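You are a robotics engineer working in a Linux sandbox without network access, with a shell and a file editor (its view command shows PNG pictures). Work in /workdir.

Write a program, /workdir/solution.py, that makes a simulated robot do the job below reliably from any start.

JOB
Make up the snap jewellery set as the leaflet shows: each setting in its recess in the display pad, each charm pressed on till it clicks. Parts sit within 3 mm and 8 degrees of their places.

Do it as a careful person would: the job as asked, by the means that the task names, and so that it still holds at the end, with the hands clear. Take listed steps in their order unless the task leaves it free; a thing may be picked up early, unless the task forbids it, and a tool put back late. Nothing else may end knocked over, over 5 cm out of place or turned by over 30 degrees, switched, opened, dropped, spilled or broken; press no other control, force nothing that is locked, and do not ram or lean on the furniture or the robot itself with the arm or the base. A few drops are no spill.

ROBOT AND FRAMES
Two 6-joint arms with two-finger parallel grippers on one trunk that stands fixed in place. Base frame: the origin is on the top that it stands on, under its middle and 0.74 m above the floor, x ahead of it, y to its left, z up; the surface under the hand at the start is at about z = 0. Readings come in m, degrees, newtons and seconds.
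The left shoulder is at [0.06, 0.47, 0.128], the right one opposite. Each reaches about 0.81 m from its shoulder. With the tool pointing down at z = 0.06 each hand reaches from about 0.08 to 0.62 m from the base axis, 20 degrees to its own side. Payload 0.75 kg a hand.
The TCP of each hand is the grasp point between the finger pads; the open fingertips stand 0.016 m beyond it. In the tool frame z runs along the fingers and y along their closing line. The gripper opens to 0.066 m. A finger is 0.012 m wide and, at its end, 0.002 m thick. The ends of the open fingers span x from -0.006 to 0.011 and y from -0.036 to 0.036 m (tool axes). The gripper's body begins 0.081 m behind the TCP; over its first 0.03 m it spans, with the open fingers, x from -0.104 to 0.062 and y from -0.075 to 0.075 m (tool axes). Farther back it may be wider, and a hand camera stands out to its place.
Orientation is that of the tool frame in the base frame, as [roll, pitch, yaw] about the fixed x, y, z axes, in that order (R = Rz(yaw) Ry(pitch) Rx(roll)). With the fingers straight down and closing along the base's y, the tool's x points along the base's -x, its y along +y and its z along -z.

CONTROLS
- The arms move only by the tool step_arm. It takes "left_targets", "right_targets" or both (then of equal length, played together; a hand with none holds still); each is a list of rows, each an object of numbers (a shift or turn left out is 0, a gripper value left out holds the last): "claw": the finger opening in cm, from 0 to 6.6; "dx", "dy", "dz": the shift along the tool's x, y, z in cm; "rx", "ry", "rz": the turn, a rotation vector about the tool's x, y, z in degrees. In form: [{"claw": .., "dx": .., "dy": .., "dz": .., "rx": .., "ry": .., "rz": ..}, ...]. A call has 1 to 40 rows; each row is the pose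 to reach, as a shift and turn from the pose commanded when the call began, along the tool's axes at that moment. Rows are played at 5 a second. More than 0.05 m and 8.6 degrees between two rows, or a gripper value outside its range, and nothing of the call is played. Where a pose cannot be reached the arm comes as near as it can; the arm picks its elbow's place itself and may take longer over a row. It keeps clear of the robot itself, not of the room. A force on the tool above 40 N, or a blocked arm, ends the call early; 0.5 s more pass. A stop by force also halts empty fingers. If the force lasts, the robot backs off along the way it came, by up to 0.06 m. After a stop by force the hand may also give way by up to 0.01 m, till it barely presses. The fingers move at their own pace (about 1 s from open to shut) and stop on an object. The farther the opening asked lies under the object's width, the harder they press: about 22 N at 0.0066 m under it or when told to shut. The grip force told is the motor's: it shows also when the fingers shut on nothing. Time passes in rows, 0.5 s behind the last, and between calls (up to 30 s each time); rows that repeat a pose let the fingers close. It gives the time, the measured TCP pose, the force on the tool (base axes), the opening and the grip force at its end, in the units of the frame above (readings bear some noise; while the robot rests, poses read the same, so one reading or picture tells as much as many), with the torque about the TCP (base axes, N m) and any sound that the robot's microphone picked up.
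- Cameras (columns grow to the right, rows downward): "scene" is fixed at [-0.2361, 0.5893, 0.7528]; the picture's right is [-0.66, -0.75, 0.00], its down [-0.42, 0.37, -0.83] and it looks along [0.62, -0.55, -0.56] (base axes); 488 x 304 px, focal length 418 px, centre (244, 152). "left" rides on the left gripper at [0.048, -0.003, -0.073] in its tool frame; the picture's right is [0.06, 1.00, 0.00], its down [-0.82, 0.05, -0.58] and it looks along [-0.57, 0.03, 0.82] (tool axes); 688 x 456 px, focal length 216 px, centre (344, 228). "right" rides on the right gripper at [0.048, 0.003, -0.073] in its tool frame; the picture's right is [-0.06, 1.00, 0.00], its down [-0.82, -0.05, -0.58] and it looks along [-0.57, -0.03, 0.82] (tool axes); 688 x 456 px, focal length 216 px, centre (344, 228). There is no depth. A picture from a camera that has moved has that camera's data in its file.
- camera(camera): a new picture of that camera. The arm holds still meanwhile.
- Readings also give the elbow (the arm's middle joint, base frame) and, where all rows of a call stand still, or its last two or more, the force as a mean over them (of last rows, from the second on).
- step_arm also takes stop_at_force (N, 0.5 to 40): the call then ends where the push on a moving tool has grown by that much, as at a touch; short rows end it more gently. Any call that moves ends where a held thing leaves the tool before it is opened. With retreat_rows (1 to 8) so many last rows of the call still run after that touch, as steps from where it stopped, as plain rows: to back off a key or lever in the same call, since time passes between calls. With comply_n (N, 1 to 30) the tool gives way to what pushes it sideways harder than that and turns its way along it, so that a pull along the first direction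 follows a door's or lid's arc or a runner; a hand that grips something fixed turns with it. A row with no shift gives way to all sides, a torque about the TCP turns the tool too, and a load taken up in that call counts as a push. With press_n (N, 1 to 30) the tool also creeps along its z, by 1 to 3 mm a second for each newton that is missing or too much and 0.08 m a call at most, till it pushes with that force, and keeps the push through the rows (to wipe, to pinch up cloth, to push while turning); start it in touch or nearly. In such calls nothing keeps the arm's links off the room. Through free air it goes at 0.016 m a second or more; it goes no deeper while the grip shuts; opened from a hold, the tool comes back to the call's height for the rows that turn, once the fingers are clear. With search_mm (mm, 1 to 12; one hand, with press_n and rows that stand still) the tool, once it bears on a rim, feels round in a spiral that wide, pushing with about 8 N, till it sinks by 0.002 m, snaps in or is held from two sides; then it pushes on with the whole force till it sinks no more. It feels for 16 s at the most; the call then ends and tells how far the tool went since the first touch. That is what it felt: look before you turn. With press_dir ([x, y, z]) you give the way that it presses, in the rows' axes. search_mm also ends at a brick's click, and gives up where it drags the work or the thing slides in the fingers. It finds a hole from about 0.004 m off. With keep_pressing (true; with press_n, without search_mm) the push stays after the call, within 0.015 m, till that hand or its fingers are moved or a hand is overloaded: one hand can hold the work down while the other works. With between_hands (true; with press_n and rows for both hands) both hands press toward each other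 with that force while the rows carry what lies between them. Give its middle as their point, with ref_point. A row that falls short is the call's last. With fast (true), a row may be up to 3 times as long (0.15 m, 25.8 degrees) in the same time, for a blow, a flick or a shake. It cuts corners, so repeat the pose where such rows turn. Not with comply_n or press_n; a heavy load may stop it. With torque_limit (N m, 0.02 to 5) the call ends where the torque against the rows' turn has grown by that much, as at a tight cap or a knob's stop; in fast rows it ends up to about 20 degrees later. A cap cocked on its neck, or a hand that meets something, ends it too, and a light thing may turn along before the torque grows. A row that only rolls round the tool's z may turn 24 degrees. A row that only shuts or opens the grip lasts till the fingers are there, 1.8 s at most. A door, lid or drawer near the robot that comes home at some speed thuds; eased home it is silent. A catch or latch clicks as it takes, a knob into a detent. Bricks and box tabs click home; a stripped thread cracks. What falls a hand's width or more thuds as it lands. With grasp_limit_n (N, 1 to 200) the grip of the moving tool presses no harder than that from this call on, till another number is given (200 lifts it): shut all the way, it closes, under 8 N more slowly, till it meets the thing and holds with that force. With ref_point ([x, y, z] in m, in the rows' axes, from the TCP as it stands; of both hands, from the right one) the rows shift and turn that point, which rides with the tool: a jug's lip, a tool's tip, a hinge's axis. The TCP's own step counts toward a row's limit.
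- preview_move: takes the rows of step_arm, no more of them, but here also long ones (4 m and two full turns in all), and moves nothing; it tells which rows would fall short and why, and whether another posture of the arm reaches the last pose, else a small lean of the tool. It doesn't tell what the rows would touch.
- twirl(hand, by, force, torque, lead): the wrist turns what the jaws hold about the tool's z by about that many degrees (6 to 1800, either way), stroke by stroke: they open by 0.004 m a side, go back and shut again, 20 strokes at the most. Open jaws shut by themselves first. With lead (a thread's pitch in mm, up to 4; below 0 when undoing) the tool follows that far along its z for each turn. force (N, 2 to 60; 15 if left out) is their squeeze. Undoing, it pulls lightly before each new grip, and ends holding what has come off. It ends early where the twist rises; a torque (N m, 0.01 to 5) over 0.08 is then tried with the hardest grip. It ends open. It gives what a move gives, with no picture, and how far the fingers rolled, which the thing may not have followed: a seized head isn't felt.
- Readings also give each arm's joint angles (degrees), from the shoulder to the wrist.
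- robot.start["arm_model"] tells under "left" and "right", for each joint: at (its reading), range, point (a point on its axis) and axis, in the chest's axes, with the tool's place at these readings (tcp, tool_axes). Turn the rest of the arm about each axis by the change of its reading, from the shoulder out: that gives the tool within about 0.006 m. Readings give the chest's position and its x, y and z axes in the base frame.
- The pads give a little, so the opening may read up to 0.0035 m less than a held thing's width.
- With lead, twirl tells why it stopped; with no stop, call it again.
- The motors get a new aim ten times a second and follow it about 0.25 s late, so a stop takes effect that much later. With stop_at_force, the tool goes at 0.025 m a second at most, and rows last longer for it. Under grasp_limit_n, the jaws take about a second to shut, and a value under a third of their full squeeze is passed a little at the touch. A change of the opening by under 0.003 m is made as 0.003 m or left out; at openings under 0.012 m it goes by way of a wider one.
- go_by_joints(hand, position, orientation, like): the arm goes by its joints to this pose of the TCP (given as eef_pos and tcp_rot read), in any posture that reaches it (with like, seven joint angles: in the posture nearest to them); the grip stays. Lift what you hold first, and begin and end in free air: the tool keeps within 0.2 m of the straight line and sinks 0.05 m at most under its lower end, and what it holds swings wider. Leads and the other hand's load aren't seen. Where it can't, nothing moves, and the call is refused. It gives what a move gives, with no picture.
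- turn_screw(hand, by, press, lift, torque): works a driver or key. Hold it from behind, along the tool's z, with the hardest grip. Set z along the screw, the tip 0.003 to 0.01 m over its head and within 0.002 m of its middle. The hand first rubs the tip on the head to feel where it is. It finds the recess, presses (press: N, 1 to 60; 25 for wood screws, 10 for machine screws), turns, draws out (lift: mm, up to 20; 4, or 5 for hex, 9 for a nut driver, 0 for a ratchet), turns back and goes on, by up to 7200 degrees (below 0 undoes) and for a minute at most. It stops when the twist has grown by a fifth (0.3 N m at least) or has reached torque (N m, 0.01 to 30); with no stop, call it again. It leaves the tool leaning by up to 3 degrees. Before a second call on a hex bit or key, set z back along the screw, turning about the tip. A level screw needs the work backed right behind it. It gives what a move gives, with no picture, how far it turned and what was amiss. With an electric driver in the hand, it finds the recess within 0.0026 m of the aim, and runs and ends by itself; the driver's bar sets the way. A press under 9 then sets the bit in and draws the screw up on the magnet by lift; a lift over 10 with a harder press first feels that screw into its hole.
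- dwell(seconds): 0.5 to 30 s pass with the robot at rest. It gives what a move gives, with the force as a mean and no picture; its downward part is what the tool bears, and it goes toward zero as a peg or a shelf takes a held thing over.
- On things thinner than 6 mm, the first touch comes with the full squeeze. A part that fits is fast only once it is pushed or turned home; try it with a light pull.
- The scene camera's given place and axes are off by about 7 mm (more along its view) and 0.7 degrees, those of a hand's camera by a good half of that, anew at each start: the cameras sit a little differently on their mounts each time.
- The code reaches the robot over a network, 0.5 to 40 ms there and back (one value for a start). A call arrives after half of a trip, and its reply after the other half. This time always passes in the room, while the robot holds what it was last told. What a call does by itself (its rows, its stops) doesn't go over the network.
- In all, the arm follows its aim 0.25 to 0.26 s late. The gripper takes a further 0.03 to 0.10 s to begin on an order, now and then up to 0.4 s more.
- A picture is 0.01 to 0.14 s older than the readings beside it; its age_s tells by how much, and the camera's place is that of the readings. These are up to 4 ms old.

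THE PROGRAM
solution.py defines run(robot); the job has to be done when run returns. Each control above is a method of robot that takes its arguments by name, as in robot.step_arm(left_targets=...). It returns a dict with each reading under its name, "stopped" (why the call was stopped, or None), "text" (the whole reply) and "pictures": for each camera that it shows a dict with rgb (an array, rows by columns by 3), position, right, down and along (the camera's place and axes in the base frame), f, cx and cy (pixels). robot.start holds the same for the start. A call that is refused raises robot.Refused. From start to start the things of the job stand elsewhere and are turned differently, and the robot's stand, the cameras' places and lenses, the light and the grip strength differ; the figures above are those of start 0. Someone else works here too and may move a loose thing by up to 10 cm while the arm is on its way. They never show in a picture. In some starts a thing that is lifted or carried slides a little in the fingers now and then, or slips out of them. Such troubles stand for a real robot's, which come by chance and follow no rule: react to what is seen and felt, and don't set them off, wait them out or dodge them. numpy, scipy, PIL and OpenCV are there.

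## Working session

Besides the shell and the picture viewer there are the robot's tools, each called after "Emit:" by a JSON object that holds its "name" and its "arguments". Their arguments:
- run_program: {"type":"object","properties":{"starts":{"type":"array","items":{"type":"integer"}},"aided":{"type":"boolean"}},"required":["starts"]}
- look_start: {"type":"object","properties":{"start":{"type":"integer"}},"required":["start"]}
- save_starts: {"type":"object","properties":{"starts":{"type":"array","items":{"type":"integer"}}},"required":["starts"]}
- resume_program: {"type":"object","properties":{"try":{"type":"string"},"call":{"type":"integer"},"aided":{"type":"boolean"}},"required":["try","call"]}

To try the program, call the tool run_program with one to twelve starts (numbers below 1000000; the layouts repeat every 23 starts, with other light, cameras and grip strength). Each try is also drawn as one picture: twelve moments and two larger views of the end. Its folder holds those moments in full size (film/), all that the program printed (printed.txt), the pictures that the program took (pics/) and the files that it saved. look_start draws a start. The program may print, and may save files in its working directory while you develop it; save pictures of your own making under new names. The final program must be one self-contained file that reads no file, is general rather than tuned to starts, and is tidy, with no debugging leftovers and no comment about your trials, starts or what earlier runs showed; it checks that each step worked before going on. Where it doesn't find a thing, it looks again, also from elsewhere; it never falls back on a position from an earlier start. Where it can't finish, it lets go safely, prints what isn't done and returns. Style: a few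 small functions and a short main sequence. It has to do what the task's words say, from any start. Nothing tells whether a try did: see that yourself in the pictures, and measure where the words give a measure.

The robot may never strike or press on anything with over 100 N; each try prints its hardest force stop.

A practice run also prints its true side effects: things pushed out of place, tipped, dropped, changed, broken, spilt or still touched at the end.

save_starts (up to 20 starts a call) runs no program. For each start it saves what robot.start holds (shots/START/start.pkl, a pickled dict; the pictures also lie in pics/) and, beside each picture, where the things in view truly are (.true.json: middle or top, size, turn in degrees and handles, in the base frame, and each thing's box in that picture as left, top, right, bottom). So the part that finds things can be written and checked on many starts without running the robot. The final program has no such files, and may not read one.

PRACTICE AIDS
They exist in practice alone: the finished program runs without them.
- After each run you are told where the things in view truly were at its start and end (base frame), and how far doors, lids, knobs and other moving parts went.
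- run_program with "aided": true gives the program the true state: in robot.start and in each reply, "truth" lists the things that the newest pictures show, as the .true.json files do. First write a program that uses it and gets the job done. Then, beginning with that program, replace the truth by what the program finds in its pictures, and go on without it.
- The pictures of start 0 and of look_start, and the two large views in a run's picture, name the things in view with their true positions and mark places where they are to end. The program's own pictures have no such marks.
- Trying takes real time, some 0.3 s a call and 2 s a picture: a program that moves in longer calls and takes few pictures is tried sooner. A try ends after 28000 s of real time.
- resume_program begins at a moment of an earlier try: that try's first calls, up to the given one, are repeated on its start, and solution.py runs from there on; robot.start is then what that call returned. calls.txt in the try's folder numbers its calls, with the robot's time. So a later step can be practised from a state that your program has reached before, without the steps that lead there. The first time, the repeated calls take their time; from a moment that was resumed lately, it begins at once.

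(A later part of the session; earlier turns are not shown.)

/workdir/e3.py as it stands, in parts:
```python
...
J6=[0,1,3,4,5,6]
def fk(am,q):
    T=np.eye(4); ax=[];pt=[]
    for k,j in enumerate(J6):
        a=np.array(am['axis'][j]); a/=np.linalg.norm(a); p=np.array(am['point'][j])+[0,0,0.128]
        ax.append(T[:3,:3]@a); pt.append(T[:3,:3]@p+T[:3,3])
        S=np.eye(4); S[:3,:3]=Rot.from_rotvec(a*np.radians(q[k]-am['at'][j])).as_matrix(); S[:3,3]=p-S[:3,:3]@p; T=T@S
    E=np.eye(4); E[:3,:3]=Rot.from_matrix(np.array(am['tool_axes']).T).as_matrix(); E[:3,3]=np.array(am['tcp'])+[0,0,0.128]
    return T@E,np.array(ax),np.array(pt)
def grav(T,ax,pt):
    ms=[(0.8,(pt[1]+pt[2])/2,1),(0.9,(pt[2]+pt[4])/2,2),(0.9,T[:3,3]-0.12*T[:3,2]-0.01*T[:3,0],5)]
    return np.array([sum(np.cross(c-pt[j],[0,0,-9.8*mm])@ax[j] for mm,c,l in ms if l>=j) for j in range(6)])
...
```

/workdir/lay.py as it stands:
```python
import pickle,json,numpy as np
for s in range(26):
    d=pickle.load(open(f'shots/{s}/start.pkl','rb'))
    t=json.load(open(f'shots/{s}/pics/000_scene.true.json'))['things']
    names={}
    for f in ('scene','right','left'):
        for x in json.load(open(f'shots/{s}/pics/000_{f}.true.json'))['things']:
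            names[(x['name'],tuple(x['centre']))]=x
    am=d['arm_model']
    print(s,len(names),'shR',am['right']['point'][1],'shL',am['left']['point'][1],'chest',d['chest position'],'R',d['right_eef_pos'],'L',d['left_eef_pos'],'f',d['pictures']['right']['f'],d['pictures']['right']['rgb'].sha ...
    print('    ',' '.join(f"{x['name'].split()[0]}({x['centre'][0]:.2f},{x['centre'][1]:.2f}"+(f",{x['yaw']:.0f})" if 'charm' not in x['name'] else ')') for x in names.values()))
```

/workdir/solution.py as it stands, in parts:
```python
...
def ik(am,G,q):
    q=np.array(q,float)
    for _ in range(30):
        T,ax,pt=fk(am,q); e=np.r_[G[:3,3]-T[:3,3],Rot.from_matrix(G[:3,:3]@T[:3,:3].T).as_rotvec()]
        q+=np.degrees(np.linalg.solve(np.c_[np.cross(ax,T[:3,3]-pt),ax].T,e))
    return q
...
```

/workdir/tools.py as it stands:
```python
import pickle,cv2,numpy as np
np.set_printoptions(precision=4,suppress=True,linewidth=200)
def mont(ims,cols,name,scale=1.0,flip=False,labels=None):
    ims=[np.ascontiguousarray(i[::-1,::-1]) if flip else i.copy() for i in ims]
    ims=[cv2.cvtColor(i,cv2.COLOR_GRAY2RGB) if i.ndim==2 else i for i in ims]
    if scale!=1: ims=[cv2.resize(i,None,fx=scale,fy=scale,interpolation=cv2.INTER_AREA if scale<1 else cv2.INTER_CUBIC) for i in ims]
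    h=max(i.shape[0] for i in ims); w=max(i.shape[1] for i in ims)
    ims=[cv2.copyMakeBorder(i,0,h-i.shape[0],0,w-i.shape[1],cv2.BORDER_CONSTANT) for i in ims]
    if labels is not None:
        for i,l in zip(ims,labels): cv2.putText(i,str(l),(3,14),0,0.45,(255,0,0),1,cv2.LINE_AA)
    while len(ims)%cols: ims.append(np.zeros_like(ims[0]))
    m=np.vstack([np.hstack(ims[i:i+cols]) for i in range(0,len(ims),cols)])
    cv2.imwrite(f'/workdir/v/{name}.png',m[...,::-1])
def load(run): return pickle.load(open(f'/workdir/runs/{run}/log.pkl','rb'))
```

View /workdir/start0/pics/000_scene.png

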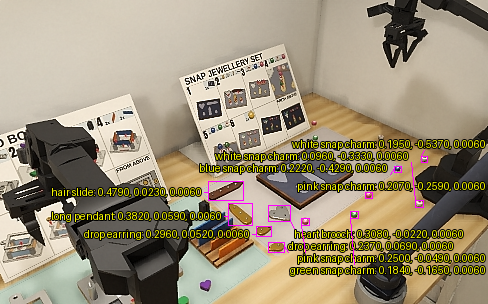

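```bash
cd /workdir && python lay.py | cut -c1-420 && python -c "
from tools import *
L=load('005_start0')
print(L[0][2]['arm_model']['right'])
print(L[1][2]['text'])
P=[l[3]['pictures']['right']['rgb'] for l in L[1:]]
mont([P[i] for i in (0,14,28,29)],2,'a',1.0)
print({k:v for k,v in L[1][3]['pictures']['right'].items() if k!='rgb'})
"
```

```text
0 16 shR [0.06, -0.47, 0.0] shL [0.06, 0.47, 0.0] chest [0.0, 0.0, 0.1281] R [0.3112, -0.4595, 0.3161] L [0.3945, 0.4691, 0.2023] f 216.5 (456, 688, 3) (304, 488, 3)
     hair(0.48,0.02,-94) long(0.38,0.06,-93) heart(0.31,-0.02,-88) drop(0.24,0.07,-23) drop(0.30,0.05,165) pink(0.21,-0.26) white(0.10,-0.33) blue(0.41,-0.38) pink(0.56,-0.45) green(0.50,-0.37) white(0.20,-0.54) pink(0.25,-0.05) blue(0.22,-0.43) green(0.18,-0.17) white(0.35,-0.54) yellow(0.31,-0.49)
1 16 shR [0.06, -0.47, 0.0] shL [0.06, 0.47, 0.0] chest [0.0, 0.0002, 0.1278] R [0.3034, -0.3805, 0.2786] L [0.3959, 0.4685, 0.2712] f 216.5 (456, 688, 3) (304, 488, 3)
     hair(0.41,0.02,-95) long(0.17,-0.18,-70) heart(0.30,0.04,-165) drop(0.15,0.08,-123) drop(0.29,-0.42,-104) pink(0.15,-0.32) white(0.40,-0.46) blue(0.26,-0.20) pink(0.25,-0.51) green(0.27,-0.34) white(0.48,-0.38) pink(0.56,-0.45) blue(0.22,-0.30) green(0.36,-0.50) white(0.50,-0.43) yellow(0.20,-0.37)
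2 16 shR [0.06, -0.47, 0.0] shL [0.06, 0.47, 0.0] chest [-0.0, 0.0, 0.1281] R [0.2918, -0.3472, 0.2796] L [0.2872, 0.0152, 0.2324] f 216.5 (456, 688, 3) (304, 488, 3)
     hair(0.53,0.07,-177) long(0.14,-0.08,-2) heart(0.39,0.01,-145) drop(0.48,0.16,3) drop(0.50,-0.24,-22) pink(0.24,-0.26) white(0.35,-0.35) blue(0.44,-0.34) pink(0.49,-0.10) green(0.26,-0.03) white(0.45,-0.45) pink(0.30,-0.36) blue(0.51,-0.54) green(0.48,-0.36) white(0.25,-0.12) yellow(0.17,-0.23)
3 16 shR [0.06, -0.47, 0.0] shL [0.06, 0.47, 0.0] chest [0.0001, 0.0001, 0.1281] R [0.3439, -0.4318, 0.3097] L [0.3943, 0.4703, 0.2021] f 216.5 (456, 688, 3) (304, 488, 3)
     hair(0.22,-0.03,177) long(0.40,0.07,-86) heart(0.36,0.00,-90) drop(0.22,0.07,-175) drop(0.32,0.07,-85) pink(0.24,-0.25) white(0.56,-0.44) blue(0.36,-0.35) pink(0.39,-0.50) green(0.18,-0.24) white(0.32,-0.38) pink(0.47,-0.35) blue(0.21,-0.17) green(0.23,-0.38) white(0.32,-0.46) yellow(0.17,-0.35)
4 16 shR [0.06, -0.47, 0.0] shL [0.06, 0.47, 0.0] chest [-0.0001, 0.0001, 0.1281] R [0.3627, -0.4188, 0.2725] L [0.3958, 0.471, 0.2651] f 216.5 (456, 688, 3) (304, 488, 3)
     hair(0.40,0.00,95) long(0.22,-0.01,26) heart(0.32,0.02,95) drop(0.06,-0.20,89) drop(0.18,-0.40,104) pink(0.12,-0.10) white(0.11,-0.31) blue(0.12,-0.21) pink(0.28,-0.48) green(0.36,-0.39) white(0.23,-0.34) pink(0.40,-0.29) blue(0.42,-0.22) green(0.18,-0.45) white(0.28,-0.37) yellow(0.37,-0.35)
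5 16 shR [0.06, -0.47, 0.0] shL [0.06, 0.47, 0.0] chest [0.0001, 0.0001, 0.1279] R [0.356, -0.439, 0.2601] L [0.3959, 0.4686, 0.254] f 216.5 (456, 688, 3) (304, 488, 3)
     hair(0.49,0.03,-102) long(0.38,-0.01,175) heart(0.23,-0.11,-121) drop(0.19,-0.02,70) drop(0.32,0.01,113) pink(0.35,-0.54) white(0.19,-0.35) blue(0.27,-0.55) pink(0.28,-0.38) green(0.38,-0.38) white(0.22,-0.28) pink(0.35,-0.42) blue(0.54,-0.45) green(0.39,-0.47) white(0.49,-0.16) yellow(0.20,-0.21)
6 16 shR [0.06, -0.47, 0.0] shL [0.06, 0.47, 0.0] chest [0.0, 0.0, 0.128] R [0.3129, -0.4713, 0.3045] L [0.3948, 0.4683, 0.2023] f 216.5 (456, 688, 3) (304, 488, 3)
     hair(0.47,0.03,-66) long(0.26,0.02,-2) heart(0.35,0.03,26) drop(0.19,-0.23,56) drop(0.21,-0.31,-70) pink(0.25,-0.14) white(0.40,-0.35) blue(0.46,-0.57) pink(0.42,-0.41) green(0.09,-0.31) white(0.59,-0.48) blue(0.50,-0.17) white(0.32,-0.40) yellow(0.37,-0.45) moulding(0.38,0.37,-90) mould(0.64,0.37,-90)
7 16 shR [0.06, -0.47, 0.0] shL [0.06, 0.47, 0.0] chest [-0.0001, -0.0001, 0.128] R [0.2792, -0.3726, 0.289] L [0.396, 0.4707, 0.2827] f 216.5 (456, 688, 3) (304, 488, 3)
     hair(0.60,0.09,31) long(0.44,-0.01,-64) heart(0.32,0.01,105) drop(0.17,0.08,-112) drop(0.13,-0.03,55) pink(0.49,-0.22) white(0.60,-0.47) blue(0.36,-0.38) pink(0.23,-0.47) green(0.17,-0.16) white(0.30,-0.35) pink(0.34,-0.47) blue(0.32,-0.39) green(0.25,-0.31) white(0.42,-0.48) yellow(0.47,-0.35)
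8 16 shR [0.06, -0.47, 0.0] shL [0.06, 0.47, 0.0] chest [-0.0001, -0.0, 0.128] R [0.3449, -0.3881, 0.2425] L [0.3955, 0.4693, 0.2363] f 216.5 (456, 688, 3) (304, 488, 3)
     hair(0.43,0.07,175) long(0.33,-0.00,-89) heart(0.26,-0.07,-22) drop(0.08,-0.04,38) drop(0.10,-0.21,-148) pink(0.13,-0.36) white(0.40,-0.21) blue(0.31,-0.48) pink(-0.02,-0.31) green(0.29,-0.39) white(0.35,-0.38) pink(0.21,-0.48) blue(0.34,-0.53) green(0.53,-0.54) white(0.40,-0.55) yellow(0.38,-0.42)
9 16 shR [0.06, -0.47, 0.0] shL [0.06, 0.47, 0.0] chest [-0.0, -0.0001, 0.128] R [0.257, -0.3878, 0.3229] L [0.3943, 0.4685, 0.2016] f 216.5 (456, 688, 3) (304, 488, 3)
     hair(0.46,0.04,-134) long(0.30,-0.00,-32) heart(0.20,-0.25,-153) drop(0.13,0.05,-156) drop(0.50,-0.18,-10) pink(0.36,-0.45) white(0.22,-0.17) blue(0.42,-0.47) pink(0.21,-0.47) green(0.27,-0.38) white(0.40,-0.51) pink(0.38,-0.33) blue(0.49,-0.48) green(0.27,-0.58) white(0.29,-0.52) yellow(0.19,-0.34)
10 16 shR [0.06, -0.47, 0.0] shL [0.06, 0.47, 0.0] chest [-0.0001, -0.0, 0.128] R [0.2915, -0.3655, 0.3297] L [0.3945, 0.4688, 0.2019] f 216.5 (456, 688, 3) (304, 488, 3)
     hair(0.50,0.06,-94) long(0.36,-0.00,-170) heart(0.29,-0.03,-91) drop(0.23,-0.17,9) drop(0.17,-0.18,144) pink(0.36,-0.35) white(0.49,-0.15) blue(0.27,-0.36) pink(0.33,-0.46) green(0.48,-0.49) white(0.23,-0.52) pink(0.12,-0.27) blue(0.23,-0.25) green(0.34,-0.56) white(0.50,-0.37) yellow(0.23,-0.39)
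11 16 shR [0.06, -0.47, 0.0] shL [0.06, 0.47, 0.0] chest [0.0001, 0.0002, 0.1281] R [0.256, -0.3926, 0.2818] L [0.3958, 0.4699, 0.2742] f 216.5 (456, 688, 3) (304, 488, 3)
     hair(0.44,-0.09,-86) long(0.33,0.01,-80) heart(0.31,-0.07,-80) drop(0.08,-0.02,92) drop(0.13,-0.13,20) pink(0.17,-0.31) white(0.43,-0.44) blue(0.16,-0.25) pink(0.28,-0.61) green(0.13,-0.20) white(0.46,-0.28) pink(0.28,-0.45) blue(0.21,-0.27) green(0.21,-0.16) white(0.58,-0.51) yellow(0.12,-0.36)
12 16 shR [0.06, -0.47, 0.0] shL [0.06, 0.47, 0.0] chest [-0.0, -0.0001, 0.1279] R [0.3719, -0.4202, 0.3008] L [0.2873, -0.0035, 0.2086] f 216.5 (456, 688, 3) (304, 488, 3)
     hair(0.47,0.01,-82) long(0.37,0.06,-100) heart(0.36,-0.02,-103) drop(0.24,0.07,63) drop(0.25,-0.03,-22) pink(0.23,-0.12) white(0.07,-0.34) blue(0.26,-0.35) pink(0.15,-0.31) green(0.19,-0.39) white(0.20,-0.18) pink(0.23,-0.30) blue(0.49,-0.09) green(0.30,-0.33) white(0.50,-0.47) yellow(0.49,-0.24)
13 16 shR [0.06, -0.47, 0.0] shL [0.06, 0.47, 0.0] chest [-0.0, -0.0001, 0.128] R [0.3021, -0.4384, 0.2745] L [0.3962, 0.4711, 0.2669] f 216.5 (456, 688, 3) (304, 488, 3)
     hair(0.50,0.04,-104) long(0.38,0.06,-93) heart(0.35,-0.01,176) drop(0.19,-0.20,-164) drop(0.23,-0.13,35) pink(0.34,-0.33) white(0.16,-0.14) blue(0.16,-0.38) pink(0.36,-0.45) white(0.41,-0.45) pink(0.39,-0.39) blue(0.47,-0.38) green(0.11,-0.17) white(0.24,-0.31) yellow(0.13,-0.21) yellow(0.46,-0.51)
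14 16 shR [0.06, -0.47, 0.0] shL [0.06, 0.47, 0.0] chest [-0.0001, 0.0, 0.1281] R [0.2708, -0.3654, 0.3158] L [0.3942, 0.471, 0.2017] f 216.5 (456, 688, 3) (304, 488, 3)
     hair(0.49,0.00,-96) long(0.40,0.04,-119) heart(0.30,0.02,176) drop(0.09,-0.05,-16) drop(0.50,0.11,-49) pink(0.35,-0.35) white(0.46,-0.41) blue(0.29,-0.38) pink(0.30,-0.54) green(0.18,-0.36) white(0.37,-0.04) pink(0.21,-0.46) green(0.51,-0.30) white(0.41,-0.48) yellow(0.25,-0.29) yellow(0.24,-0.05)
15 16 shR [0.06, -0.47, 0.0] shL [0.06, 0.47, 0.0] chest [0.0002, 0.0, 0.128] R [0.3166, -0.3895, 0.266] L [0.3955, 0.471, 0.2596] f 216.5 (456, 688, 3) (304, 488, 3)
     hair(0.52,0.09,-44) long(0.19,-0.18,-34) heart(0.47,-0.01,3) drop(0.29,-0.03,-110) drop(0.38,0.00,-135) pink(0.58,-0.48) white(0.11,-0.24) blue(0.20,-0.28) pink(0.38,-0.41) green(0.23,-0.45) white(0.31,-0.35) pink(0.45,-0.34) blue(0.35,-0.46) green(0.26,-0.51) yellow(0.27,-0.42) yellow(0.18,-0.08)
16 16 shR [0.06, -0.47, 0.0] shL [0.06, 0.47, 0.0] chest [-0.0001, -0.0001, 0.1281] R [0.2866, -0.3051, 0.3144] L [0.3942, 0.4712, 0.2018] f 216.5 (456, 688, 3) (304, 488, 3)
     hair(0.50,0.02,81) long(0.29,0.03,-73) heart(0.42,0.01,179) drop(0.18,-0.09,74) drop(0.54,0.12,43) pink(0.51,-0.11) white(0.24,-0.20) blue(0.18,-0.38) green(0.50,-0.38) white(0.28,-0.35) pink(0.36,-0.54) blue(0.21,-0.14) green(0.34,-0.50) white(0.34,-0.35) yellow(0.44,-0.36) yellow(0.42,-0.40)
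17 16 shR [0.06, -0.47, 0.0] shL [0.06, 0.47, 0.0] chest [-0.0001, -0.0, 0.1281] R [0.2605, -0.3907, 0.3264] L [0.3942, 0.4692, 0.2014] f 216.5 (456, 688, 3) (304, 488, 3)
     hair(0.49,-0.00,-86) long(0.41,0.02,-36) heart(0.11,0.05,150) drop(0.12,-0.07,0) drop(0.20,0.01,-75) pink(0.39,-0.43) white(0.50,-0.32) blue(0.15,-0.27) pink(0.19,-0.55) green(0.22,-0.05) white(0.18,-0.45) pink(0.51,-0.44) blue(0.28,-0.42) green(0.49,-0.20) white(0.43,-0.57) yellow(0.35,-0.40)
18 16 shR [0.06, -0.47, 0.0] shL [0.06, 0.47, 0.0] chest [0.0001, -0.0001, 0.128] R [0.3341, -0.4457, 0.2666] L [0.396, 0.4683, 0.26] f 216.5 (456, 688, 3) (304, 488, 3)
     hair(0.50,0.09,-75) long(0.31,-0.02,-71) heart(0.44,-0.02,178) drop(0.20,0.00,-152) drop(0.20,-0.08,54) pink(0.50,-0.07) white(0.33,-0.40) blue(0.27,-0.52) pink(0.38,-0.45) green(0.25,-0.24) white(0.31,-0.55) pink(0.48,-0.37) blue(0.26,-0.42) green(0.39,-0.50) white(0.20,-0.31) yellow(0.33,-0.50)
19 16 shR [0.06, -0.47, 0.0] shL [0.06, 0.47, 0.0] chest [-0.0001, -0.0001, 0.1279] R [0.2771, -0.3968, 0.2533] L [0.2876, -0.0087, 0.2091] f 216.5 (456, 688, 3) (304, 488, 3)
     hair(0.45,0.02,-69) long(0.21,-0.00,-172) heart(0.35,-0.01,111) drop(0.13,0.06,95) drop(0.22,-0.26,-50) pink(0.33,-0.58) white(0.30,-0.38) blue(0.41,-0.37) pink(0.26,-0.34) green(0.07,-0.31) white(0.36,-0.44) pink(0.25,-0.45) blue(0.37,-0.34) green(0.50,-0.11) white(0.49,-0.36) yellow(0.39,-0.51)
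20 16 shR [0.06, -0.47, 0.0] shL [0.06, 0.47, 0.0] chest [0.0001, -0.0002, 0.1279] R [0.2836, -0.3949, 0.3314] L [0.3941, 0.4689, 0.2018] f 216.5 (456, 688, 3) (304, 488, 3)
     hair(0.49,0.03,-77) long(0.36,0.05,-94) heart(0.40,-0.02,-87) drop(0.18,-0.11,-116) drop(0.50,-0.09,-55) pink(0.49,-0.40) white(0.50,-0.46) blue(0.29,-0.40) pink(0.16,-0.34) green(0.20,-0.18) white(0.44,-0.44) pink(0.31,-0.53) blue(0.48,-0.15) green(0.21,-0.36) white(0.22,-0.23) yellow(0.47,-0.34)
21 16 shR [0.06, -0.47, 0.0] shL [0.06, 0.47, 0.0] chest [-0.0001, -0.0001, 0.1281] R [0.3524, -0.4217, 0.2488] L [0.3955, 0.471, 0.2416] f 216.5 (456, 688, 3) (304, 488, 3)
     hair(0.49,0.06,-87) long(0.40,0.07,-95) heart(0.40,-0.01,68) drop(0.31,0.06,136) drop(0.28,-0.01,87) pink(0.24,-0.31) white(0.49,-0.15) blue(0.30,-0.41) green(0.15,-0.35) white(0.24,-0.13) blue(0.43,-0.44) green(0.47,-0.40) white(0.13,-0.30) yellow(0.26,-0.20) yellow(0.18,-0.28) moulding(0.38,0.37,-90)
22 16 shR [0.06, -0.47, 0.0] shL [0.06, 0.47, 0.0] chest [-0.0, -0.0001, 0.1281] R [0.3422, -0.3743, 0.3096] L [0.3518, 0.0263, 0.2095] f 216.5 (456, 688, 3) (304, 488, 3)
     hair(0.47,0.01,-108) long(0.19,0.04,-112) heart(0.21,-0.07,-40) drop(0.30,0.04,-176) drop(0.50,-0.17,-162) pink(0.52,-0.40) white(0.49,-0.31) blue(0.37,-0.45) pink(0.27,-0.38) green(0.49,-0.25) white(0.31,-0.03) pink(0.32,-0.36) blue(0.50,-0.11) green(0.48,-0.52) white(0.19,-0.36) yellow(0.37,-0.39)
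23 16 shR [0.06, -0.47, 0.0] shL [0.06, 0.47, 0.0] chest [-0.0001, -0.0001, 0.128] R [0.2776, -0.3458, 0.3384] L [0.2871, -0.004, 0.2092] f 216.5 (456, 688, 3) (304, 488, 3)
     hair(0.48,0.02,-94) long(0.38,0.06,-93) heart(0.31,-0.02,-88) drop(0.24,0.07,-23) drop(0.30,0.05,165) pink(0.21,-0.26) white(0.10,-0.33) blue(0.41,-0.38) pink(0.56,-0.45) green(0.50,-0.37) white(0.20,-0.54) pink(0.25,-0.05) blue(0.22,-0.43) green(0.18,-0.17) white(0.35,-0.54) yellow(0.31,-0.49)
24 16 shR [0.06, -0.47, 0.0] shL [0.06, 0.47, 0.0] chest [-0.0, 0.0001, 0.128] R [0.3123, -0.3466, 0.3105] L [0.2874, -0.0077, 0.2092] f 216.5 (456, 688, 3) (304, 488, 3)
     hair(0.41,0.02,-94) long(0.17,-0.18,-70) heart(0.30,0.04,-165) drop(0.15,0.08,-123) drop(0.29,-0.42,-104) pink(0.15,-0.32) white(0.40,-0.46) blue(0.26,-0.20) pink(0.25,-0.51) green(0.27,-0.34) white(0.48,-0.38) pink(0.56,-0.45) blue(0.22,-0.30) green(0.36,-0.50) white(0.50,-0.43) yellow(0.20,-0.37)
25 16 shR [0.06, -0.47, 0.0] shL [0.06, 0.47, 0.0] chest [-0.0, 0.0001, 0.128] R [0.3974, -0.4139, 0.2845] L [0.2873, -0.0039, 0.2087] f 216.5 (456, 688, 3) (304, 488, 3)
     hair(0.53,0.07,-178) long(0.14,-0.08,-2) heart(0.39,0.01,-145) drop(0.48,0.16,3) drop(0.50,-0.24,-22) pink(0.24,-0.26) white(0.35,-0.35) blue(0.44,-0.34) pink(0.49,-0.10) green(0.26,-0.03) white(0.45,-0.45) pink(0.30,-0.36) blue(0.51,-0.54) green(0.48,-0.36) white(0.25,-0.12) yellow(0.17,-0.23)
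{'at': [2.43, -17.48, 0.0, 91.25, -0.09, 107.26, 2.74], 'range': [[-175.0, 175.0], [-104.0, 70.0], [0.0, 0.0], [2.0, 178.0], [-175.0, 175.0], [-105.0, 126.0], [-175.0, 175.0]], 'point': [[0.06, -0.47, -0.048], [0.06, -0.47, 0.0], [0.06, -0.47, 0.0], [0.0267, -0.4714, 0.3041], [0.2186, -0.4633, 0.3599], [0.3145, -0.4592, 0.3879], [0.3126, -0.4594, 0.2832]], 'axis': [[0.0, 0.0, 1.0], [-0.0424, 0.9991, 0.0], [0.0, 0.0, 0.0], [-0.0424, 0.9991, 0.0], [0.9593, 0.0408, 0.2794], [-0.042, 0.9991, -0.0014], [-0.018, -0.0022, -0.9998]], 'slides': [False, False, False, False, False, False, False], 'tcp': [0.311, -0.4596, 0.1882], 'tool_axes': [[-0.9998, 0.0067, 0.0172], [0.0066, 1.0, -0.0023], [-0.0172, -0.0022, -0.9998]]}
clock: 2.8
left_eef_pos: [0.3949, 0.4682, 0.2022]
left_tcp_rot: [-179.9, -1.1, -180.0]
left_contact_force: [0.3, -0.6, 0.0]
left_mean force: [0.3, -0.13, 0.33]
left_torque: [0.01, -0.02, 0.03]
left_grip_width: 0.066
left_grip_force: 0.0
left_joint angles: [0.2, -3.7, 0.0, 99.4, 0.1, 85.5, 0.2]
left_elbow: [0.0999, 0.4701, 0.431]
right_eef_pos: [0.2412, -0.2212, 0.2473]
right_tcp_rot: [-179.5, -10.2, -179.9]
right_contact_force: [-0.4, -0.6, -0.4]
right_mean force: [0.07, -0.31, 0.88]
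right_torque: [-0.02, 0.0, 0.02]
right_grip_width: 0.066
right_grip_force: 0.0
right_joint angles: [49.1, -5.3, 0.0, 93.1, 7.5, 99.3, 49.7]
right_elbow: [0.081, -0.4461, 0.4319]
chest position: [0.0, 0.0, 0.1281]
chest axes: [[1.0, 0.0, 0.0], [0.0, 1.0, 0.0], [0.0, 0.0, 1.0]]
{'position': array([ 0.2069, -0.2176,  0.3273]), 'right': array([ 0.0572,  0.9982, -0.0178]), 'down': array([ 0.9065, -0.0445,  0.4199]), 'along': array([ 0.4183, -0.0402, -0.9074]), 'f': 216.5, 'cx': 344.0, 'cy': 228.0, 'age_s': 0.027}
```

View /workdir/v/a.png

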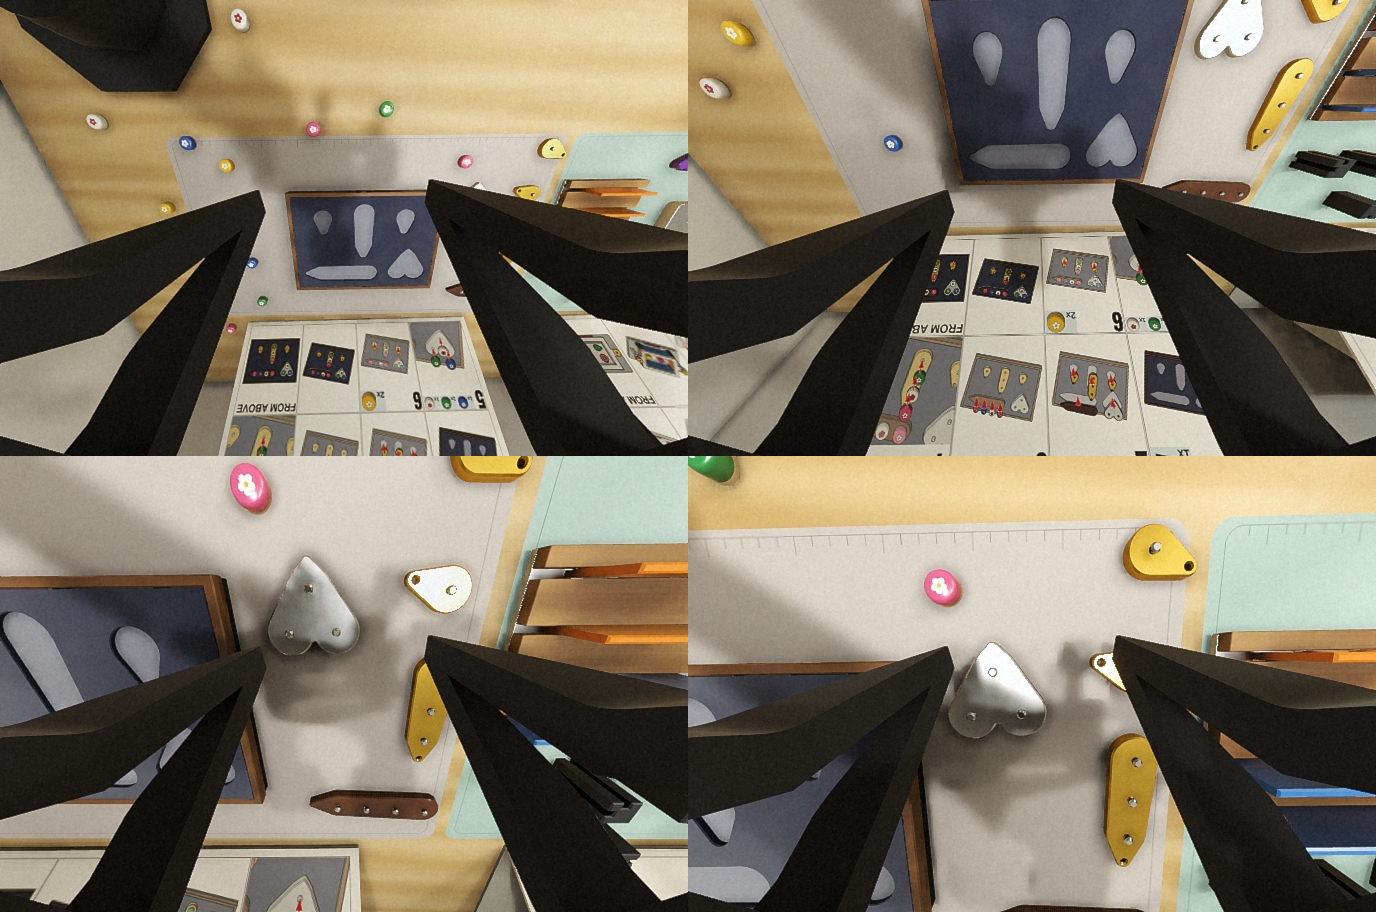

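```bash
cd /workdir && cat e2.py && python -c "
import json
for x in json.load(open('shots/0/pics/000_scene.true.json'))['things']: print(x)
d=json.load(open('shots/0/pics/000_scene.true.json'))
print({k:v for k,v in d.items() if k!='things'})
"; cat runs/005_start0/printed.txt | head -30
```

```text
from e1 import *
import e1
from scipy.sparse import lil_matrix
out=pickle.load(open('e1.pkl','rb')); V=[]
for run in out:
    L=load(run)[1:]; P=[l[3]['pictures']['right'] for l in L]; mask=fingermask(P[7:])
    for i,T,q in out[run]:
        if q and q[0]>165 and q[1]<0.45 and not (run.endswith('4') and i in (18,22)): V.append([run,i,T,chans(P[i]['rgb']),mask])
keys=[k for k in M0 if k not in('fW',)]; m=dict(M0)
runs=list(out)
for it in range(4):
    meas=[measure(v[3],v[4],v[2],m,2.5) for v in V]
    def one(j,mm,d,ex):
        q,n,ok,_=meas[j]; X=model(mm,V[j][2][:3,3])[0][ok]
        u=proj(nudge(V[j][2],d),X)-[343.5,227.5]; u=u*(1+ex[0]+ex[1]*(u**2).sum(1)[:,None]/F**2)+[343.5,227.5]
        return ((u-q[ok])*n[ok]).sum(1)
    nk=len(keys)+2; Hs=np.zeros((nk,nk)); gs=np.zeros(nk); keep=[]; rr=[]
    for j in range(len(V)):
        r=one(j,m,np.zeros(6),[0,0]); rr.append(r); w=1/(1+(r/0.4)**2)
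        A=np.array([(one(j,{**m,k:m[k]+.01},np.zeros(6),[0,0])-r)/.01 for k in keys]+[(one(j,m,np.zeros(6),e*1e-4)-r)/1e-4 for e in np.eye(2)]).T
        B=np.array([(one(j,m,e*1e-5,[0,0])-r)/1e-5 for e in np.eye(6)]).T
        Bi=np.linalg.inv(B.T@(w[:,None]*B)); C=B.T@(w[:,None]*A); b=B.T@(w*r)
        Hs+=A.T@(w[:,None]*A)-C.T@Bi@C; gs+=A.T@(w*r)-C.T@Bi@b; keep.append((Bi,C,b))
    print('with intr',-np.linalg.solve(Hs+np.eye(nk)*1,gs)[-2:])
    dx=np.r_[-np.linalg.solve(Hs[:-2,:-2]+np.eye(nk-2)*3,gs[:-2]),0,0]
    for k,d in zip(keys,dx): m[k]+=d
    for v,(Bi,C,b) in zip(V,keep): v[2]=nudge(v[2],-Bi@(b+C@dx))
    print(it,np.median(np.abs(np.concatenate(rr))))
print({k:round(float(v),2) for k,v in m.items()})
pickle.dump((m,[v[:3] for v in V]),open('e2.pkl','wb'))
{'name': 'hair slide', 'centre': [0.479, 0.023, 0.006], 'size': [0.118, 0.028, 0.012], 'yaw': -94.0, 'tilt': 0, 'foot_top_z': [0.0, 0.012], 'box': [208, 181, 243, 200]}
{'name': 'long pendant', 'centre': [0.382, 0.059, 0.006], 'size': [0.029, 0.089, 0.012], 'yaw': -93.0, 'tilt': 0, 'foot_top_z': [0.0, 0.012], 'box': [228, 203, 252, 225]}
{'name': 'heart brooch', 'centre': [0.308, -0.022, 0.006], 'size': [0.058, 0.056, 0.012], 'yaw': -88.0, 'tilt': 0, 'foot_top_z': [0.0, 0.012], 'box': [268, 205, 290, 221]}
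{'name': 'drop earring', 'centre': [0.237, 0.069, 0.006], 'size': [0.026, 0.039, 0.012], 'yaw': -23.0, 'tilt': 0, 'foot_top_z': [0.0, 0.012], 'box': [268, 242, 284, 252]}
{'name': 'drop earring', 'centre': [0.296, 0.052, 0.006], 'size': [0.026, 0.039, 0.012], 'yaw': 165.0, 'tilt': 0, 'foot_top_z': [0.0, 0.012], 'box': [256, 226, 271, 236]}
{'name': 'pink snap charm', 'centre': [0.207, -0.259, 0.006], 'size': [0.018, 0.018, 0.011], 'yaw': -89.0, 'tilt': 0, 'foot_top_z': [0.0, 0.011], 'box': [365, 192, 372, 198]}
{'name': 'white snap charm', 'centre': [0.096, -0.333, 0.006], 'size': [0.018, 0.018, 0.011], 'yaw': 21.0, 'tilt': 0, 'foot_top_z': [0.0, 0.011], 'box': [415, 200, 423, 207]}
{'name': 'blue snap charm', 'centre': [0.412, -0.377, 0.006], 'size': [0.018, 0.018, 0.011], 'yaw': 175.0, 'tilt': 0, 'foot_top_z': [0.0, 0.011]}
{'name': 'pink snap charm', 'centre': [0.564, -0.446, 0.006], 'size': [0.018, 0.018, 0.011], 'yaw': -162.0, 'tilt': 0, 'foot_top_z': [0.0, 0.011]}
{'name': 'green snap charm', 'centre': [0.496, -0.373, 0.006], 'size': [0.018, 0.018, 0.011], 'yaw': 27.0, 'tilt': 0, 'foot_top_z': [0.0, 0.011]}
{'name': 'white snap charm', 'centre': [0.195, -0.537, 0.006], 'size': [0.018, 0.018, 0.011], 'yaw': 66.0, 'tilt': 0, 'foot_top_z': [0.0, 0.011], 'box': [421, 156, 427, 162]}
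{'name': 'pink snap charm', 'centre': [0.25, -0.049, 0.006], 'size': [0.018, 0.018, 0.011], 'yaw': 146.0, 'tilt': 0, 'foot_top_z': [0.0, 0.011], 'box': [301, 218, 309, 225]}
{'name': 'blue snap charm', 'centre': [0.222, -0.429, 0.006], 'size': [0.018, 0.018, 0.011], 'yaw': 148.0, 'tilt': 0, 'foot_top_z': [0.0, 0.011], 'box': [394, 166, 401, 172]}
{'name': 'green snap charm', 'centre': [0.184, -0.165, 0.006], 'size': [0.018, 0.018, 0.011], 'yaw': -11.0, 'tilt': 0, 'foot_top_z': [0.0, 0.011], 'box': [350, 211, 358, 218]}
{'name': 'white snap charm', 'centre': [0.355, -0.543, 0.006], 'size': [0.018, 0.018, 0.011], 'yaw': -116.0, 'tilt': 0, 'foot_top_z': [0.0, 0.011]}
{'name': 'yellow snap charm', 'centre': [0.313, -0.487, 0.006], 'size': [0.018, 0.018, 0.011], 'yaw': -149.0, 'tilt': 0, 'foot_top_z': [0.0, 0.011]}
{'time_s': 0.0}
refused [0.4, -0.02, 0.22] [180.0, 0.0, 180.0] it found no way there; nothing moved
140.17559504508972
```

```bash
cd /workdir && cp solution.py fric.py && cat > f2.py <<'E'
from tools import *
from fric import *
from e3 import grav
def pose(r):
    T=np.eye(4); T[:3,:3]=Rot.from_euler('xyz',r['right_tcp_rot'],degrees=True).as_matrix(); T[:3,3]=r['right_eef_pos']; return T
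def tau(am,q,r):
    T,ax,pt=fk(am,q); J=np.c_[np.cross(ax,T[:3,3]-pt),ax]
    return J@np.r_[r.get('right_mean force',r['right_contact_force']),r['right_torque']]
for run in ('007_start0','007_start7'):
    L=load(run); am=L[0][2]['arm_model']['right']; D=[];TT=[]
    for tag,qc,r,_ in L[1:]:
        q=ik(am,pose(r),np.array(r['right_joint angles'])[J6]); D.append(q-qc); TT.append(tau(am,q,r))
    D=np.array(D);TT=np.array(TT)
    for j in range(6):
        a,b=np.polyfit(D[:,j],TT[:,j],1); print(run,j,'K Nm/deg %.3f sag %.2f resid deg %.3f'%(a,-b/a,np.std(TT[:,j]-a*D[:,j]-b)/abs(a)),'range',np.percentile(D[:,j],[5,95]).round(2))
for run in ('005_start0','005_start7'):
    L=load(run); am=L[0][2]['arm_model']['right']
    for tag,c,r,_ in L[8:]:
        if c is None: continue
        C=np.eye(4); C[:3,3]=c[0]; C[:3,:3]=Rot.from_euler('xyz',c[1],degrees=True).as_matrix()
        q=ik(am,pose(r),np.array(r['right_joint angles'])[J6]); qc=ik(am,C,q)
        if run.endswith('0'): print(q.round(0),(q-qc).round(2),tau(am,q,r).round(2),grav(*fk(am,q)).round(1)[1:5])
E
python f2.py 2>&1 | cut -c1-200
```

```text
007_start0 0 K Nm/deg 0.275 sag 0.01 resid deg 0.745 range [-0.35  0.36]
007_start0 1 K Nm/deg 0.021 sag -3.80 resid deg 14.693 range [0.34 1.8 ]
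007_start0 2 K Nm/deg 1.461 sag 0.47 resid deg 0.348 range [-0.05  1.16]
007_start0 3 K Nm/deg 0.237 sag 0.02 resid deg 0.435 range [-0.38  0.29]
007_start0 4 K Nm/deg -0.383 sag 0.09 resid deg 1.151 range [-0.32  0.39]
007_start0 5 K Nm/deg 0.109 sag 0.07 resid deg 0.285 range [-0.38  0.41]
007_start7 0 K Nm/deg 0.236 sag -0.02 resid deg 0.745 range [-0.39  0.33]
007_start7 1 K Nm/deg -0.053 sag 3.02 resid deg 4.940 range [0.18 1.85]
007_start7 2 K Nm/deg 1.480 sag 0.53 resid deg 0.280 range [-0.03  1.24]
007_start7 3 K Nm/deg 0.205 sag 0.03 resid deg 0.411 range [-0.21  0.34]
007_start7 4 K Nm/deg -0.686 sag -0.01 resid deg 0.655 range [-0.4   0.27]
007_start7 5 K Nm/deg 0.094 sag -0.03 resid deg 0.283 range [-0.42  0.31]
[37. 15. 85.  0. 82. 38.] [0.   0.35 0.99 0.04 0.02 0.29] [0.06 0.3  1.02 0.11 0.66 0.06] [6.8 4.  0.1 0.1]
[37. 17. 92.  0. 71. 38.] [-0.04  0.39  0.26 -0.01 -0.01  0.26] [ 0.03 -0.42 -0.46  0.04 -0.09  0.04] [7.  3.8 0.1 0.1]
[36. 19. 86. 11. 93. 35.] [ 0.35  0.38  0.91 -0.35 -0.16  0.23] [ 0.2   0.23  0.91 -0.03  0.48  0.06] [ 7.   3.7 -0.1 -0.1]
[ 32.  30.  76.  18. 105.  32.] [ 0.18  0.47  0.8  -0.32 -0.13  0.16] [ 0.33  0.1   0.85 -0.05  0.53 -0.03] [ 7.9  3.5 -0.2 -0.3]
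[32. 33. 79. 18. 99. 30.] [ 0.07  0.57 -0.07 -0.    0.1   0.31] [ 0.04 -0.41 -0.36  0.12 -0.02  0.04] [ 8.   3.4 -0.2 -0.3]
[45. 32. 69.  7. 89. 44.] [ 0.16  1.8   0.95  0.07  0.12 -0.51] [-0.    0.72  0.4  -0.02 -0.02 -0.02] [ 8.3  3.8 -0.  -0.1]
[26. 11. 99.  5. 80. 25.] [0.14 1.5  0.05 0.12 0.07 0.48] [ 0.05 -0.08 -1.03  0.08 -0.64  0.02] [ 6.2  3.7 -0.  -0.1]
[37. 14. 75.  0. 93. 37.] [-0.05  0.47  0.79  0.03  0.1  -0.16] [ 0.    0.32  0.96 -0.    0.55 -0.03] [6.8 4.  0.1 0.1]
[ 46.  16.  86.  -0.  79. -44.] [-0.14  0.55 -0.06 -0.2   0.3   0.5 ] [ 0.01 -0.23 -0.06  0.05  0.07  0.04] [ 7.   3.9 -0.1  0.1]
[ 37.   6. 102.   0.  74. 126.] [ 0.32  1.32  0.29  0.06 -0.17 -0.39] [ 0.06  0.04 -0.84 -0.01 -0.56 -0.07] [ 5.7  3.7  0.1 -0.1]
[  45.    5.  103.   -0.   74. -125.] [-0.28  1.16  0.32 -0.05 -0.17  0.23] [-0.06  0.04 -0.7  -0.01 -0.47  0.02] [ 5.6  3.7 -0.1 -0.1]
[42. 16. 87. -0. 78. -3.] [ 0.24  0.34  0.98 -0.07 -0.02 -0.05] [ 0.17  0.23  0.75  0.06  0.45 -0.03] [ 7.   3.9 -0.   0.1]
[36. 10. 96.  0. 76. 81.] [ 0.18  1.41  0.15  0.02  0.17 -0.13] [ 0.04  0.07 -0.81 -0.03 -0.56 -0.06] [ 6.2  3.8  0.1 -0. ]
[ 41.  10.  98. -15.  59.  48.] [-0.29  1.3  -0.    0.34  0.33  0.3 ] [ 0.23 -0.09 -0.78  0.06 -0.48  0.04] [6.4 4.  0.2 0.2]
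[ 46.  22.  81. -14.  93.  47.] [-0.06  0.41  0.94 -0.08 -0.17  0.2 ] [-0.22  0.27  1.    0.06  0.59  0.04] [ 7.3  3.7  0.2 -0.1]
[ 31.   7. 103.  19.  63.  23.] [ 0.13  1.46  0.12 -0.03  0.15  0.08] [-0.23 -0.11 -0.91  0.05 -0.56  0.04] [ 6.   3.9 -0.2  0.2]
[  4.  -6. 101.   0.  88.   4.] [0.18 1.15 0.79 0.24 0.15 0.17] [ 0.07  0.41  0.27  0.06 -0.12  0.03] [4.6 4.  0.  0.1]
[  5. -25. 117.   0.  89.   5.] [-0.4   0.71  0.03  0.17  0.15 -0.5 ] [-0.11 -0.16 -0.78 -0.1  -0.43 -0.02] [2.4 4.  0.  0.1]
[61. 12. 77.  0. 92. 61.] [-0.26  0.38  0.9   0.13 -0.07 -0.46] [-0.09  0.2   0.92 -0.08  0.62 -0.05] [6.6 4.  0.1 0. ]
[ 70. -16. 115. -14.  78.  73.] [-0.39  1.04 -0.01  0.4   0.26 -0.31] [ 0.11 -0.07 -0.7  -0.05 -0.39 -0.03] [3.4 4.  0.2 0.1]
[37. 14. 86. -0. 81. 38.] [ 0.08  0.2   1.29 -0.15 -0.37  0.3 ] [0.08 0.33 1.11 0.05 0.66 0.04] [6.8 4.  0.1 0.1]
[57. 48. 46.  8. 93. 57.] [ 0.05  0.6   0.84 -0.19  0.13 -0.28] [ 0.07  0.62  1.33 -0.08  1.09 -0.02] [ 9.6  3.9 -0.  -0. ]
[56. 52. 44. 20. 99. 57.] [ 0.22  0.54  0.92 -0.22 -0.23  0.46] [ 0.43  0.4   1.1  -0.05  0.96  0.03] [ 9.7  3.8 -0.2 -0.1]
[64. 48. 46.  9. 93. 64.] [ 0.2   2.01  0.5  -0.04 -0.17 -0.32] [-0.24 -0.21 -1.2  -0.03 -1.14 -0.06] [ 9.6  3.9 -0.  -0. ]
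[57. 42. 54. -5. 77. 28.] [ 0.08  2.32 -0.18  0.14  0.38  0.39] [ 0.05 -0.27 -1.19  0.   -1.01  0.02] [9.4 4.1 0.1 0.2]
[51. 42. 54. -2. 66.  7.] [-0.15  0.74  0.64  0.1   0.52  0.34] [ 0.14  0.4   1.21  0.06  0.98 -0.  ] [9.6 4.2 0.  0.3]
[ 51.  -4. 133.  -0.  53.  51.] [-0.03  0.78  0.16 -0.05  0.06  0.1 ] [-0.11 -0.08 -0.72 -0.1  -0.41 -0.03] [3.9 3.2 0.1 0. ]
[43. -5. 94.  0. 93. 43.] [ 0.28  1.02  0.99 -0.   -0.1   0.36] [ 0.11  0.45  0.44  0.14 -0.    0.04] [4.7 4.  0.1 0. ]
```

```bash
cd /workdir && cat > f3.py <<'E'
from tools import *
from fric import *
def pose(r):
    T=np.eye(4); T[:3,:3]=Rot.from_euler('xyz',r['right_tcp_rot'],degrees=True).as_matrix(); T[:3,3]=r['right_eef_pos']; return T
for run in ('007_start0','007_start7'):
    L=load(run); am=L[0][2]['arm_model']['right']; D=[];W=[]
    for tag,qc,r,_ in L[1:]:
        q=ik(am,pose(r),np.array(r['right_joint angles'])[J6]); D.append(q-qc); W.append(np.r_[r['right_contact_force'],r['right_torque']])
    D=np.array(D);W=np.array(W); T,ax,pt=fk(am,q); J=np.c_[np.cross(ax,T[:3,3]-pt),ax]
    A=np.c_[D,np.ones(len(D))]; X=np.linalg.lstsq(A,W,rcond=None)[0]
    print(X.round(2)); print('res',(W-A@X).std(0).round(2)); print((X@J.T).round(2))
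print([ (l[0],l[2]['right_contact_force'],l[2].get('right_mean force')) for l in L[40:47]])
E
python f3.py 2>&1 | cut -c1-900
```

```text
[[-0.57  0.05  1.28  0.    0.05  0.01]
 [ 1.98  1.48 -0.63 -0.01  0.03 -0.  ]
 [-2.74 -2.45 -0.84 -0.    0.02  0.01]
 [-0.02  0.2  -0.45  0.06 -0.02 -0.1 ]
 [-3.87 -2.52 -1.24 -0.01 -0.    0.  ]
 [ 0.86  1.12 -0.35 -0.01  0.05 -0.08]
 [-0.54 -0.27  0.85  0.01 -0.04  0.  ]]
res [0.73 0.78 0.48 0.03 0.03 0.02]
[[ 0.19 -0.49 -0.17  0.1   0.13 -0.01]
 [-0.07  0.12 -0.61 -0.01 -0.47  0.  ]
 [-0.04  0.65  1.43 -0.01  0.74 -0.01]
 [-0.03  0.13  0.03  0.1  -0.08  0.1 ]
 [ 0.25  0.88  1.82  0.09  0.91  0.  ]
 [ 0.06  0.1  -0.31  0.1  -0.24  0.08]
 [ 0.06 -0.37 -0.07  0.01  0.08  0.  ]]
[[ 0.45  1.21  0.07 -0.01  0.03 -0.01]
 [ 2.19  1.77 -0.86 -0.03  0.01  0.01]
 [-2.06 -1.76 -0.98 -0.02  0.01  0.03]
 [-0.2   0.23  0.24  0.06  0.02 -0.05]
 [-2.84 -2.77 -0.3   0.02 -0.01  0.  ]
 [-0.68 -0.41 -0.22  0.01 -0.03 -0.06]
 [-1.06 -0.79  1.14  0.03 -0.01 -0.03]]
res [0.65 0.55 0.43 0.03 0.03 0.02]
[[ 0.27 -0.08 -0.35  0.13 -0.19  0.01]
 [-0.01  0.2  -0.66 -0.03 -0.54 -0.01]
 [ 0.03  0.64  1.16 -0.02  0.55 -0.03]
 [ 0.08 -0.13 -0.09  0.13 -0.03  0.05]
 [-0.11  0.4   1.35 -0.05  0.76 -0.  ]
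 [-0.01  0.13  0.29  0.04  0.13  0.06]
 [ 0.   -0.43  0.1   0.05  0.24  0.03]]
[('tri', [-1.6, -1.4, 0.6], None), ('tri', [-2.2, -1.8, -0.4], None), ('dwell', [-1.1, -1.2, 0.2], [-1.57, -1.81, 0.18]), ('dwell', [-1.2, -1.2, 0.1], [-1.3, -1.3, 0.37]), ('dwell', [-1.3, -2.0, 0.2], [-1.16, -1.26, 0.24]), ('rand', [2.6, 2.1, -0.8], None), ('again', [2.4, 1.6, -0.4], [2.43, 2.27, -0.47])]
```

```bash
cd /workdir && cat e5.py e6.py | cut -c1-220; python -c "
from tools import *
L=load('005_start0')
P=[l[3]['pictures']['right']['rgb'] for l in L[1:]]
mont([P[i] for i in (1,3,4,6)],2,'a',0.75,labels=[L[i+1][2]['right_grip_width'] for i in (1,3,4,6)])
"
```

```text
from e3 import *
MN={'005_start0':([0.31,-0.16,-0.24],[0.4,-1.8,11.4]),'005_start7':([-0.15,-0.13,-0.07],[1.2,3.1,-9.3]),'005_start17':([0.06,0.02,0.1],[0.2,0.8,2.6])}
views=[]
for run,(r,t) in MN.items():
    L=load(run)[1:]; Ms=[]
    for l in L[7:]:
        E=np.eye(4); E[:3,:3]=Rot.from_euler('xyz',l[2]['right_tcp_rot'],degrees=True).as_matrix(); E[:3,3]=l[2]['right_eef_pos']
        Ms.append(np.linalg.inv(E)@Tp(l[3]['pictures']['right']))
    M=np.mean(Ms,0); M[:3,:3]=Rot.from_matrix(M[:3,:3]).as_matrix(); print(M[:3,3],M[:3,0],M[:3,2],np.std(Ms,0)[:3,3])
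    M=M@nudge(np.eye(4),np.r_[np.radians(r),np.array(t)/1000])
    for l in L[:7]: views.append((M,l[2]['right_grip_width'],l[3]['pictures']['right']['rgb'])); 
print([v[1] for v in views[:7]])
pickle.dump(views,open('fing.pkl','wb'))
V3=np.array([[.006,0,.016],[-.006,0,.016],[.006,.002,.016],[-.006,.002,.016]])
ims=[]
for k in (0,4,5,7,11,12,14,18,19):
    M,w,im=views[k]; s=6; c=cv2.resize(im[160:240,250:440],None,fx=3.5,fy=3.5,interpolation=cv2.INTER_CUBIC); c=(255*(c/255.)**.6).astype(np.uint8)
    for sg in (-1,1):
        for u in proj(M,(V3+[0,w/2,0])*[1,sg,1]): cv2.circle(c,tuple(np.round((u+.5-[250,160])*3.5-.5).astype(int)),2,(255,0,0),-1)
    ims.append(c)
mont(ims,3,'a')
from e3 import *
views=pickle.load(open('fing.pkl','rb'))
O={0:((0,0),[(32,106),(54,184),(627,69),(612,148)]),4:((665,0),[(908,94),(916,176),(1071,81),(1069,162)]),7:((0,280),[(85,370),(97,431),(565,343),(555,407)]),14:((0,560),[(56,656),(73,721),(599,624),(588,692)]),18:((665,
def res(x):
    r=[]
    for k,(off,us) in O.items():
        M,w,im=views[k]
        for j,u in enumerate(us):
            X=(x.reshape(2,3)[j%2]+[0,w/2,0])*[1,(-1,1)[j//2],1]
            r+=list(proj(M,X)-((np.array(u)-off+.5)/3.5-.5+[250,160]))
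    return np.array(r)
s=least_squares(res,[.006,0,.016,-.002,0,.016]); print(s.x*1000,s.fun.round(1))
xs=np.arange(-.03,.04,.001); ys=np.arange(-.004,.07,.001); zs=np.arange(-.08,.02,.001)
G=np.stack(np.meshgrid(xs,ys,zs,indexing='ij'),-1); free=np.zeros(G.shape[:3],int); seen=free.copy()
for M,w,im in views:
    g=cv2.erode(im.mean(2).astype(np.float32),np.ones((2,2)))>115
    for sg in (-1,1):
        X=(G+[0,w/2,0])*[1,sg,1]; u=np.round(proj(M,X)).astype(int); ok=(u[...,0]>=0)&(u[...,0]<688)&(u[...,1]>=0)&(u[...,1]<456)&((X-M[:3,3])@M[:3,2]>0.003)
        seen+=ok; free[ok]+=g[u[ok][:,1],u[ok][:,0]]
occ=(free<=0)&(seen>3)
for z in (.015,.012,.008,.004,0,-.01,-.02,-.03,-.04,-.05,-.06):
    k=np.argmin(abs(zs-z)); i,j=np.nonzero(occ[:,:,k]); 
    print(z,'x',xs[i.min()].round(3),xs[i.max()].round(3),'y',ys[j.min()].round(3),ys[j.max()].round(3))
mont([cv2.resize((occ[:,:,np.argmin(abs(zs-z))]*255).astype(np.uint8),None,fx=3,fy=3,interpolation=0) for z in (.012,.004,-.004,-.012,-.02,-.03,-.04,-.05)]+[views[k][2][::2,::2] for k in (7,10,11,12)],4,'a')
```

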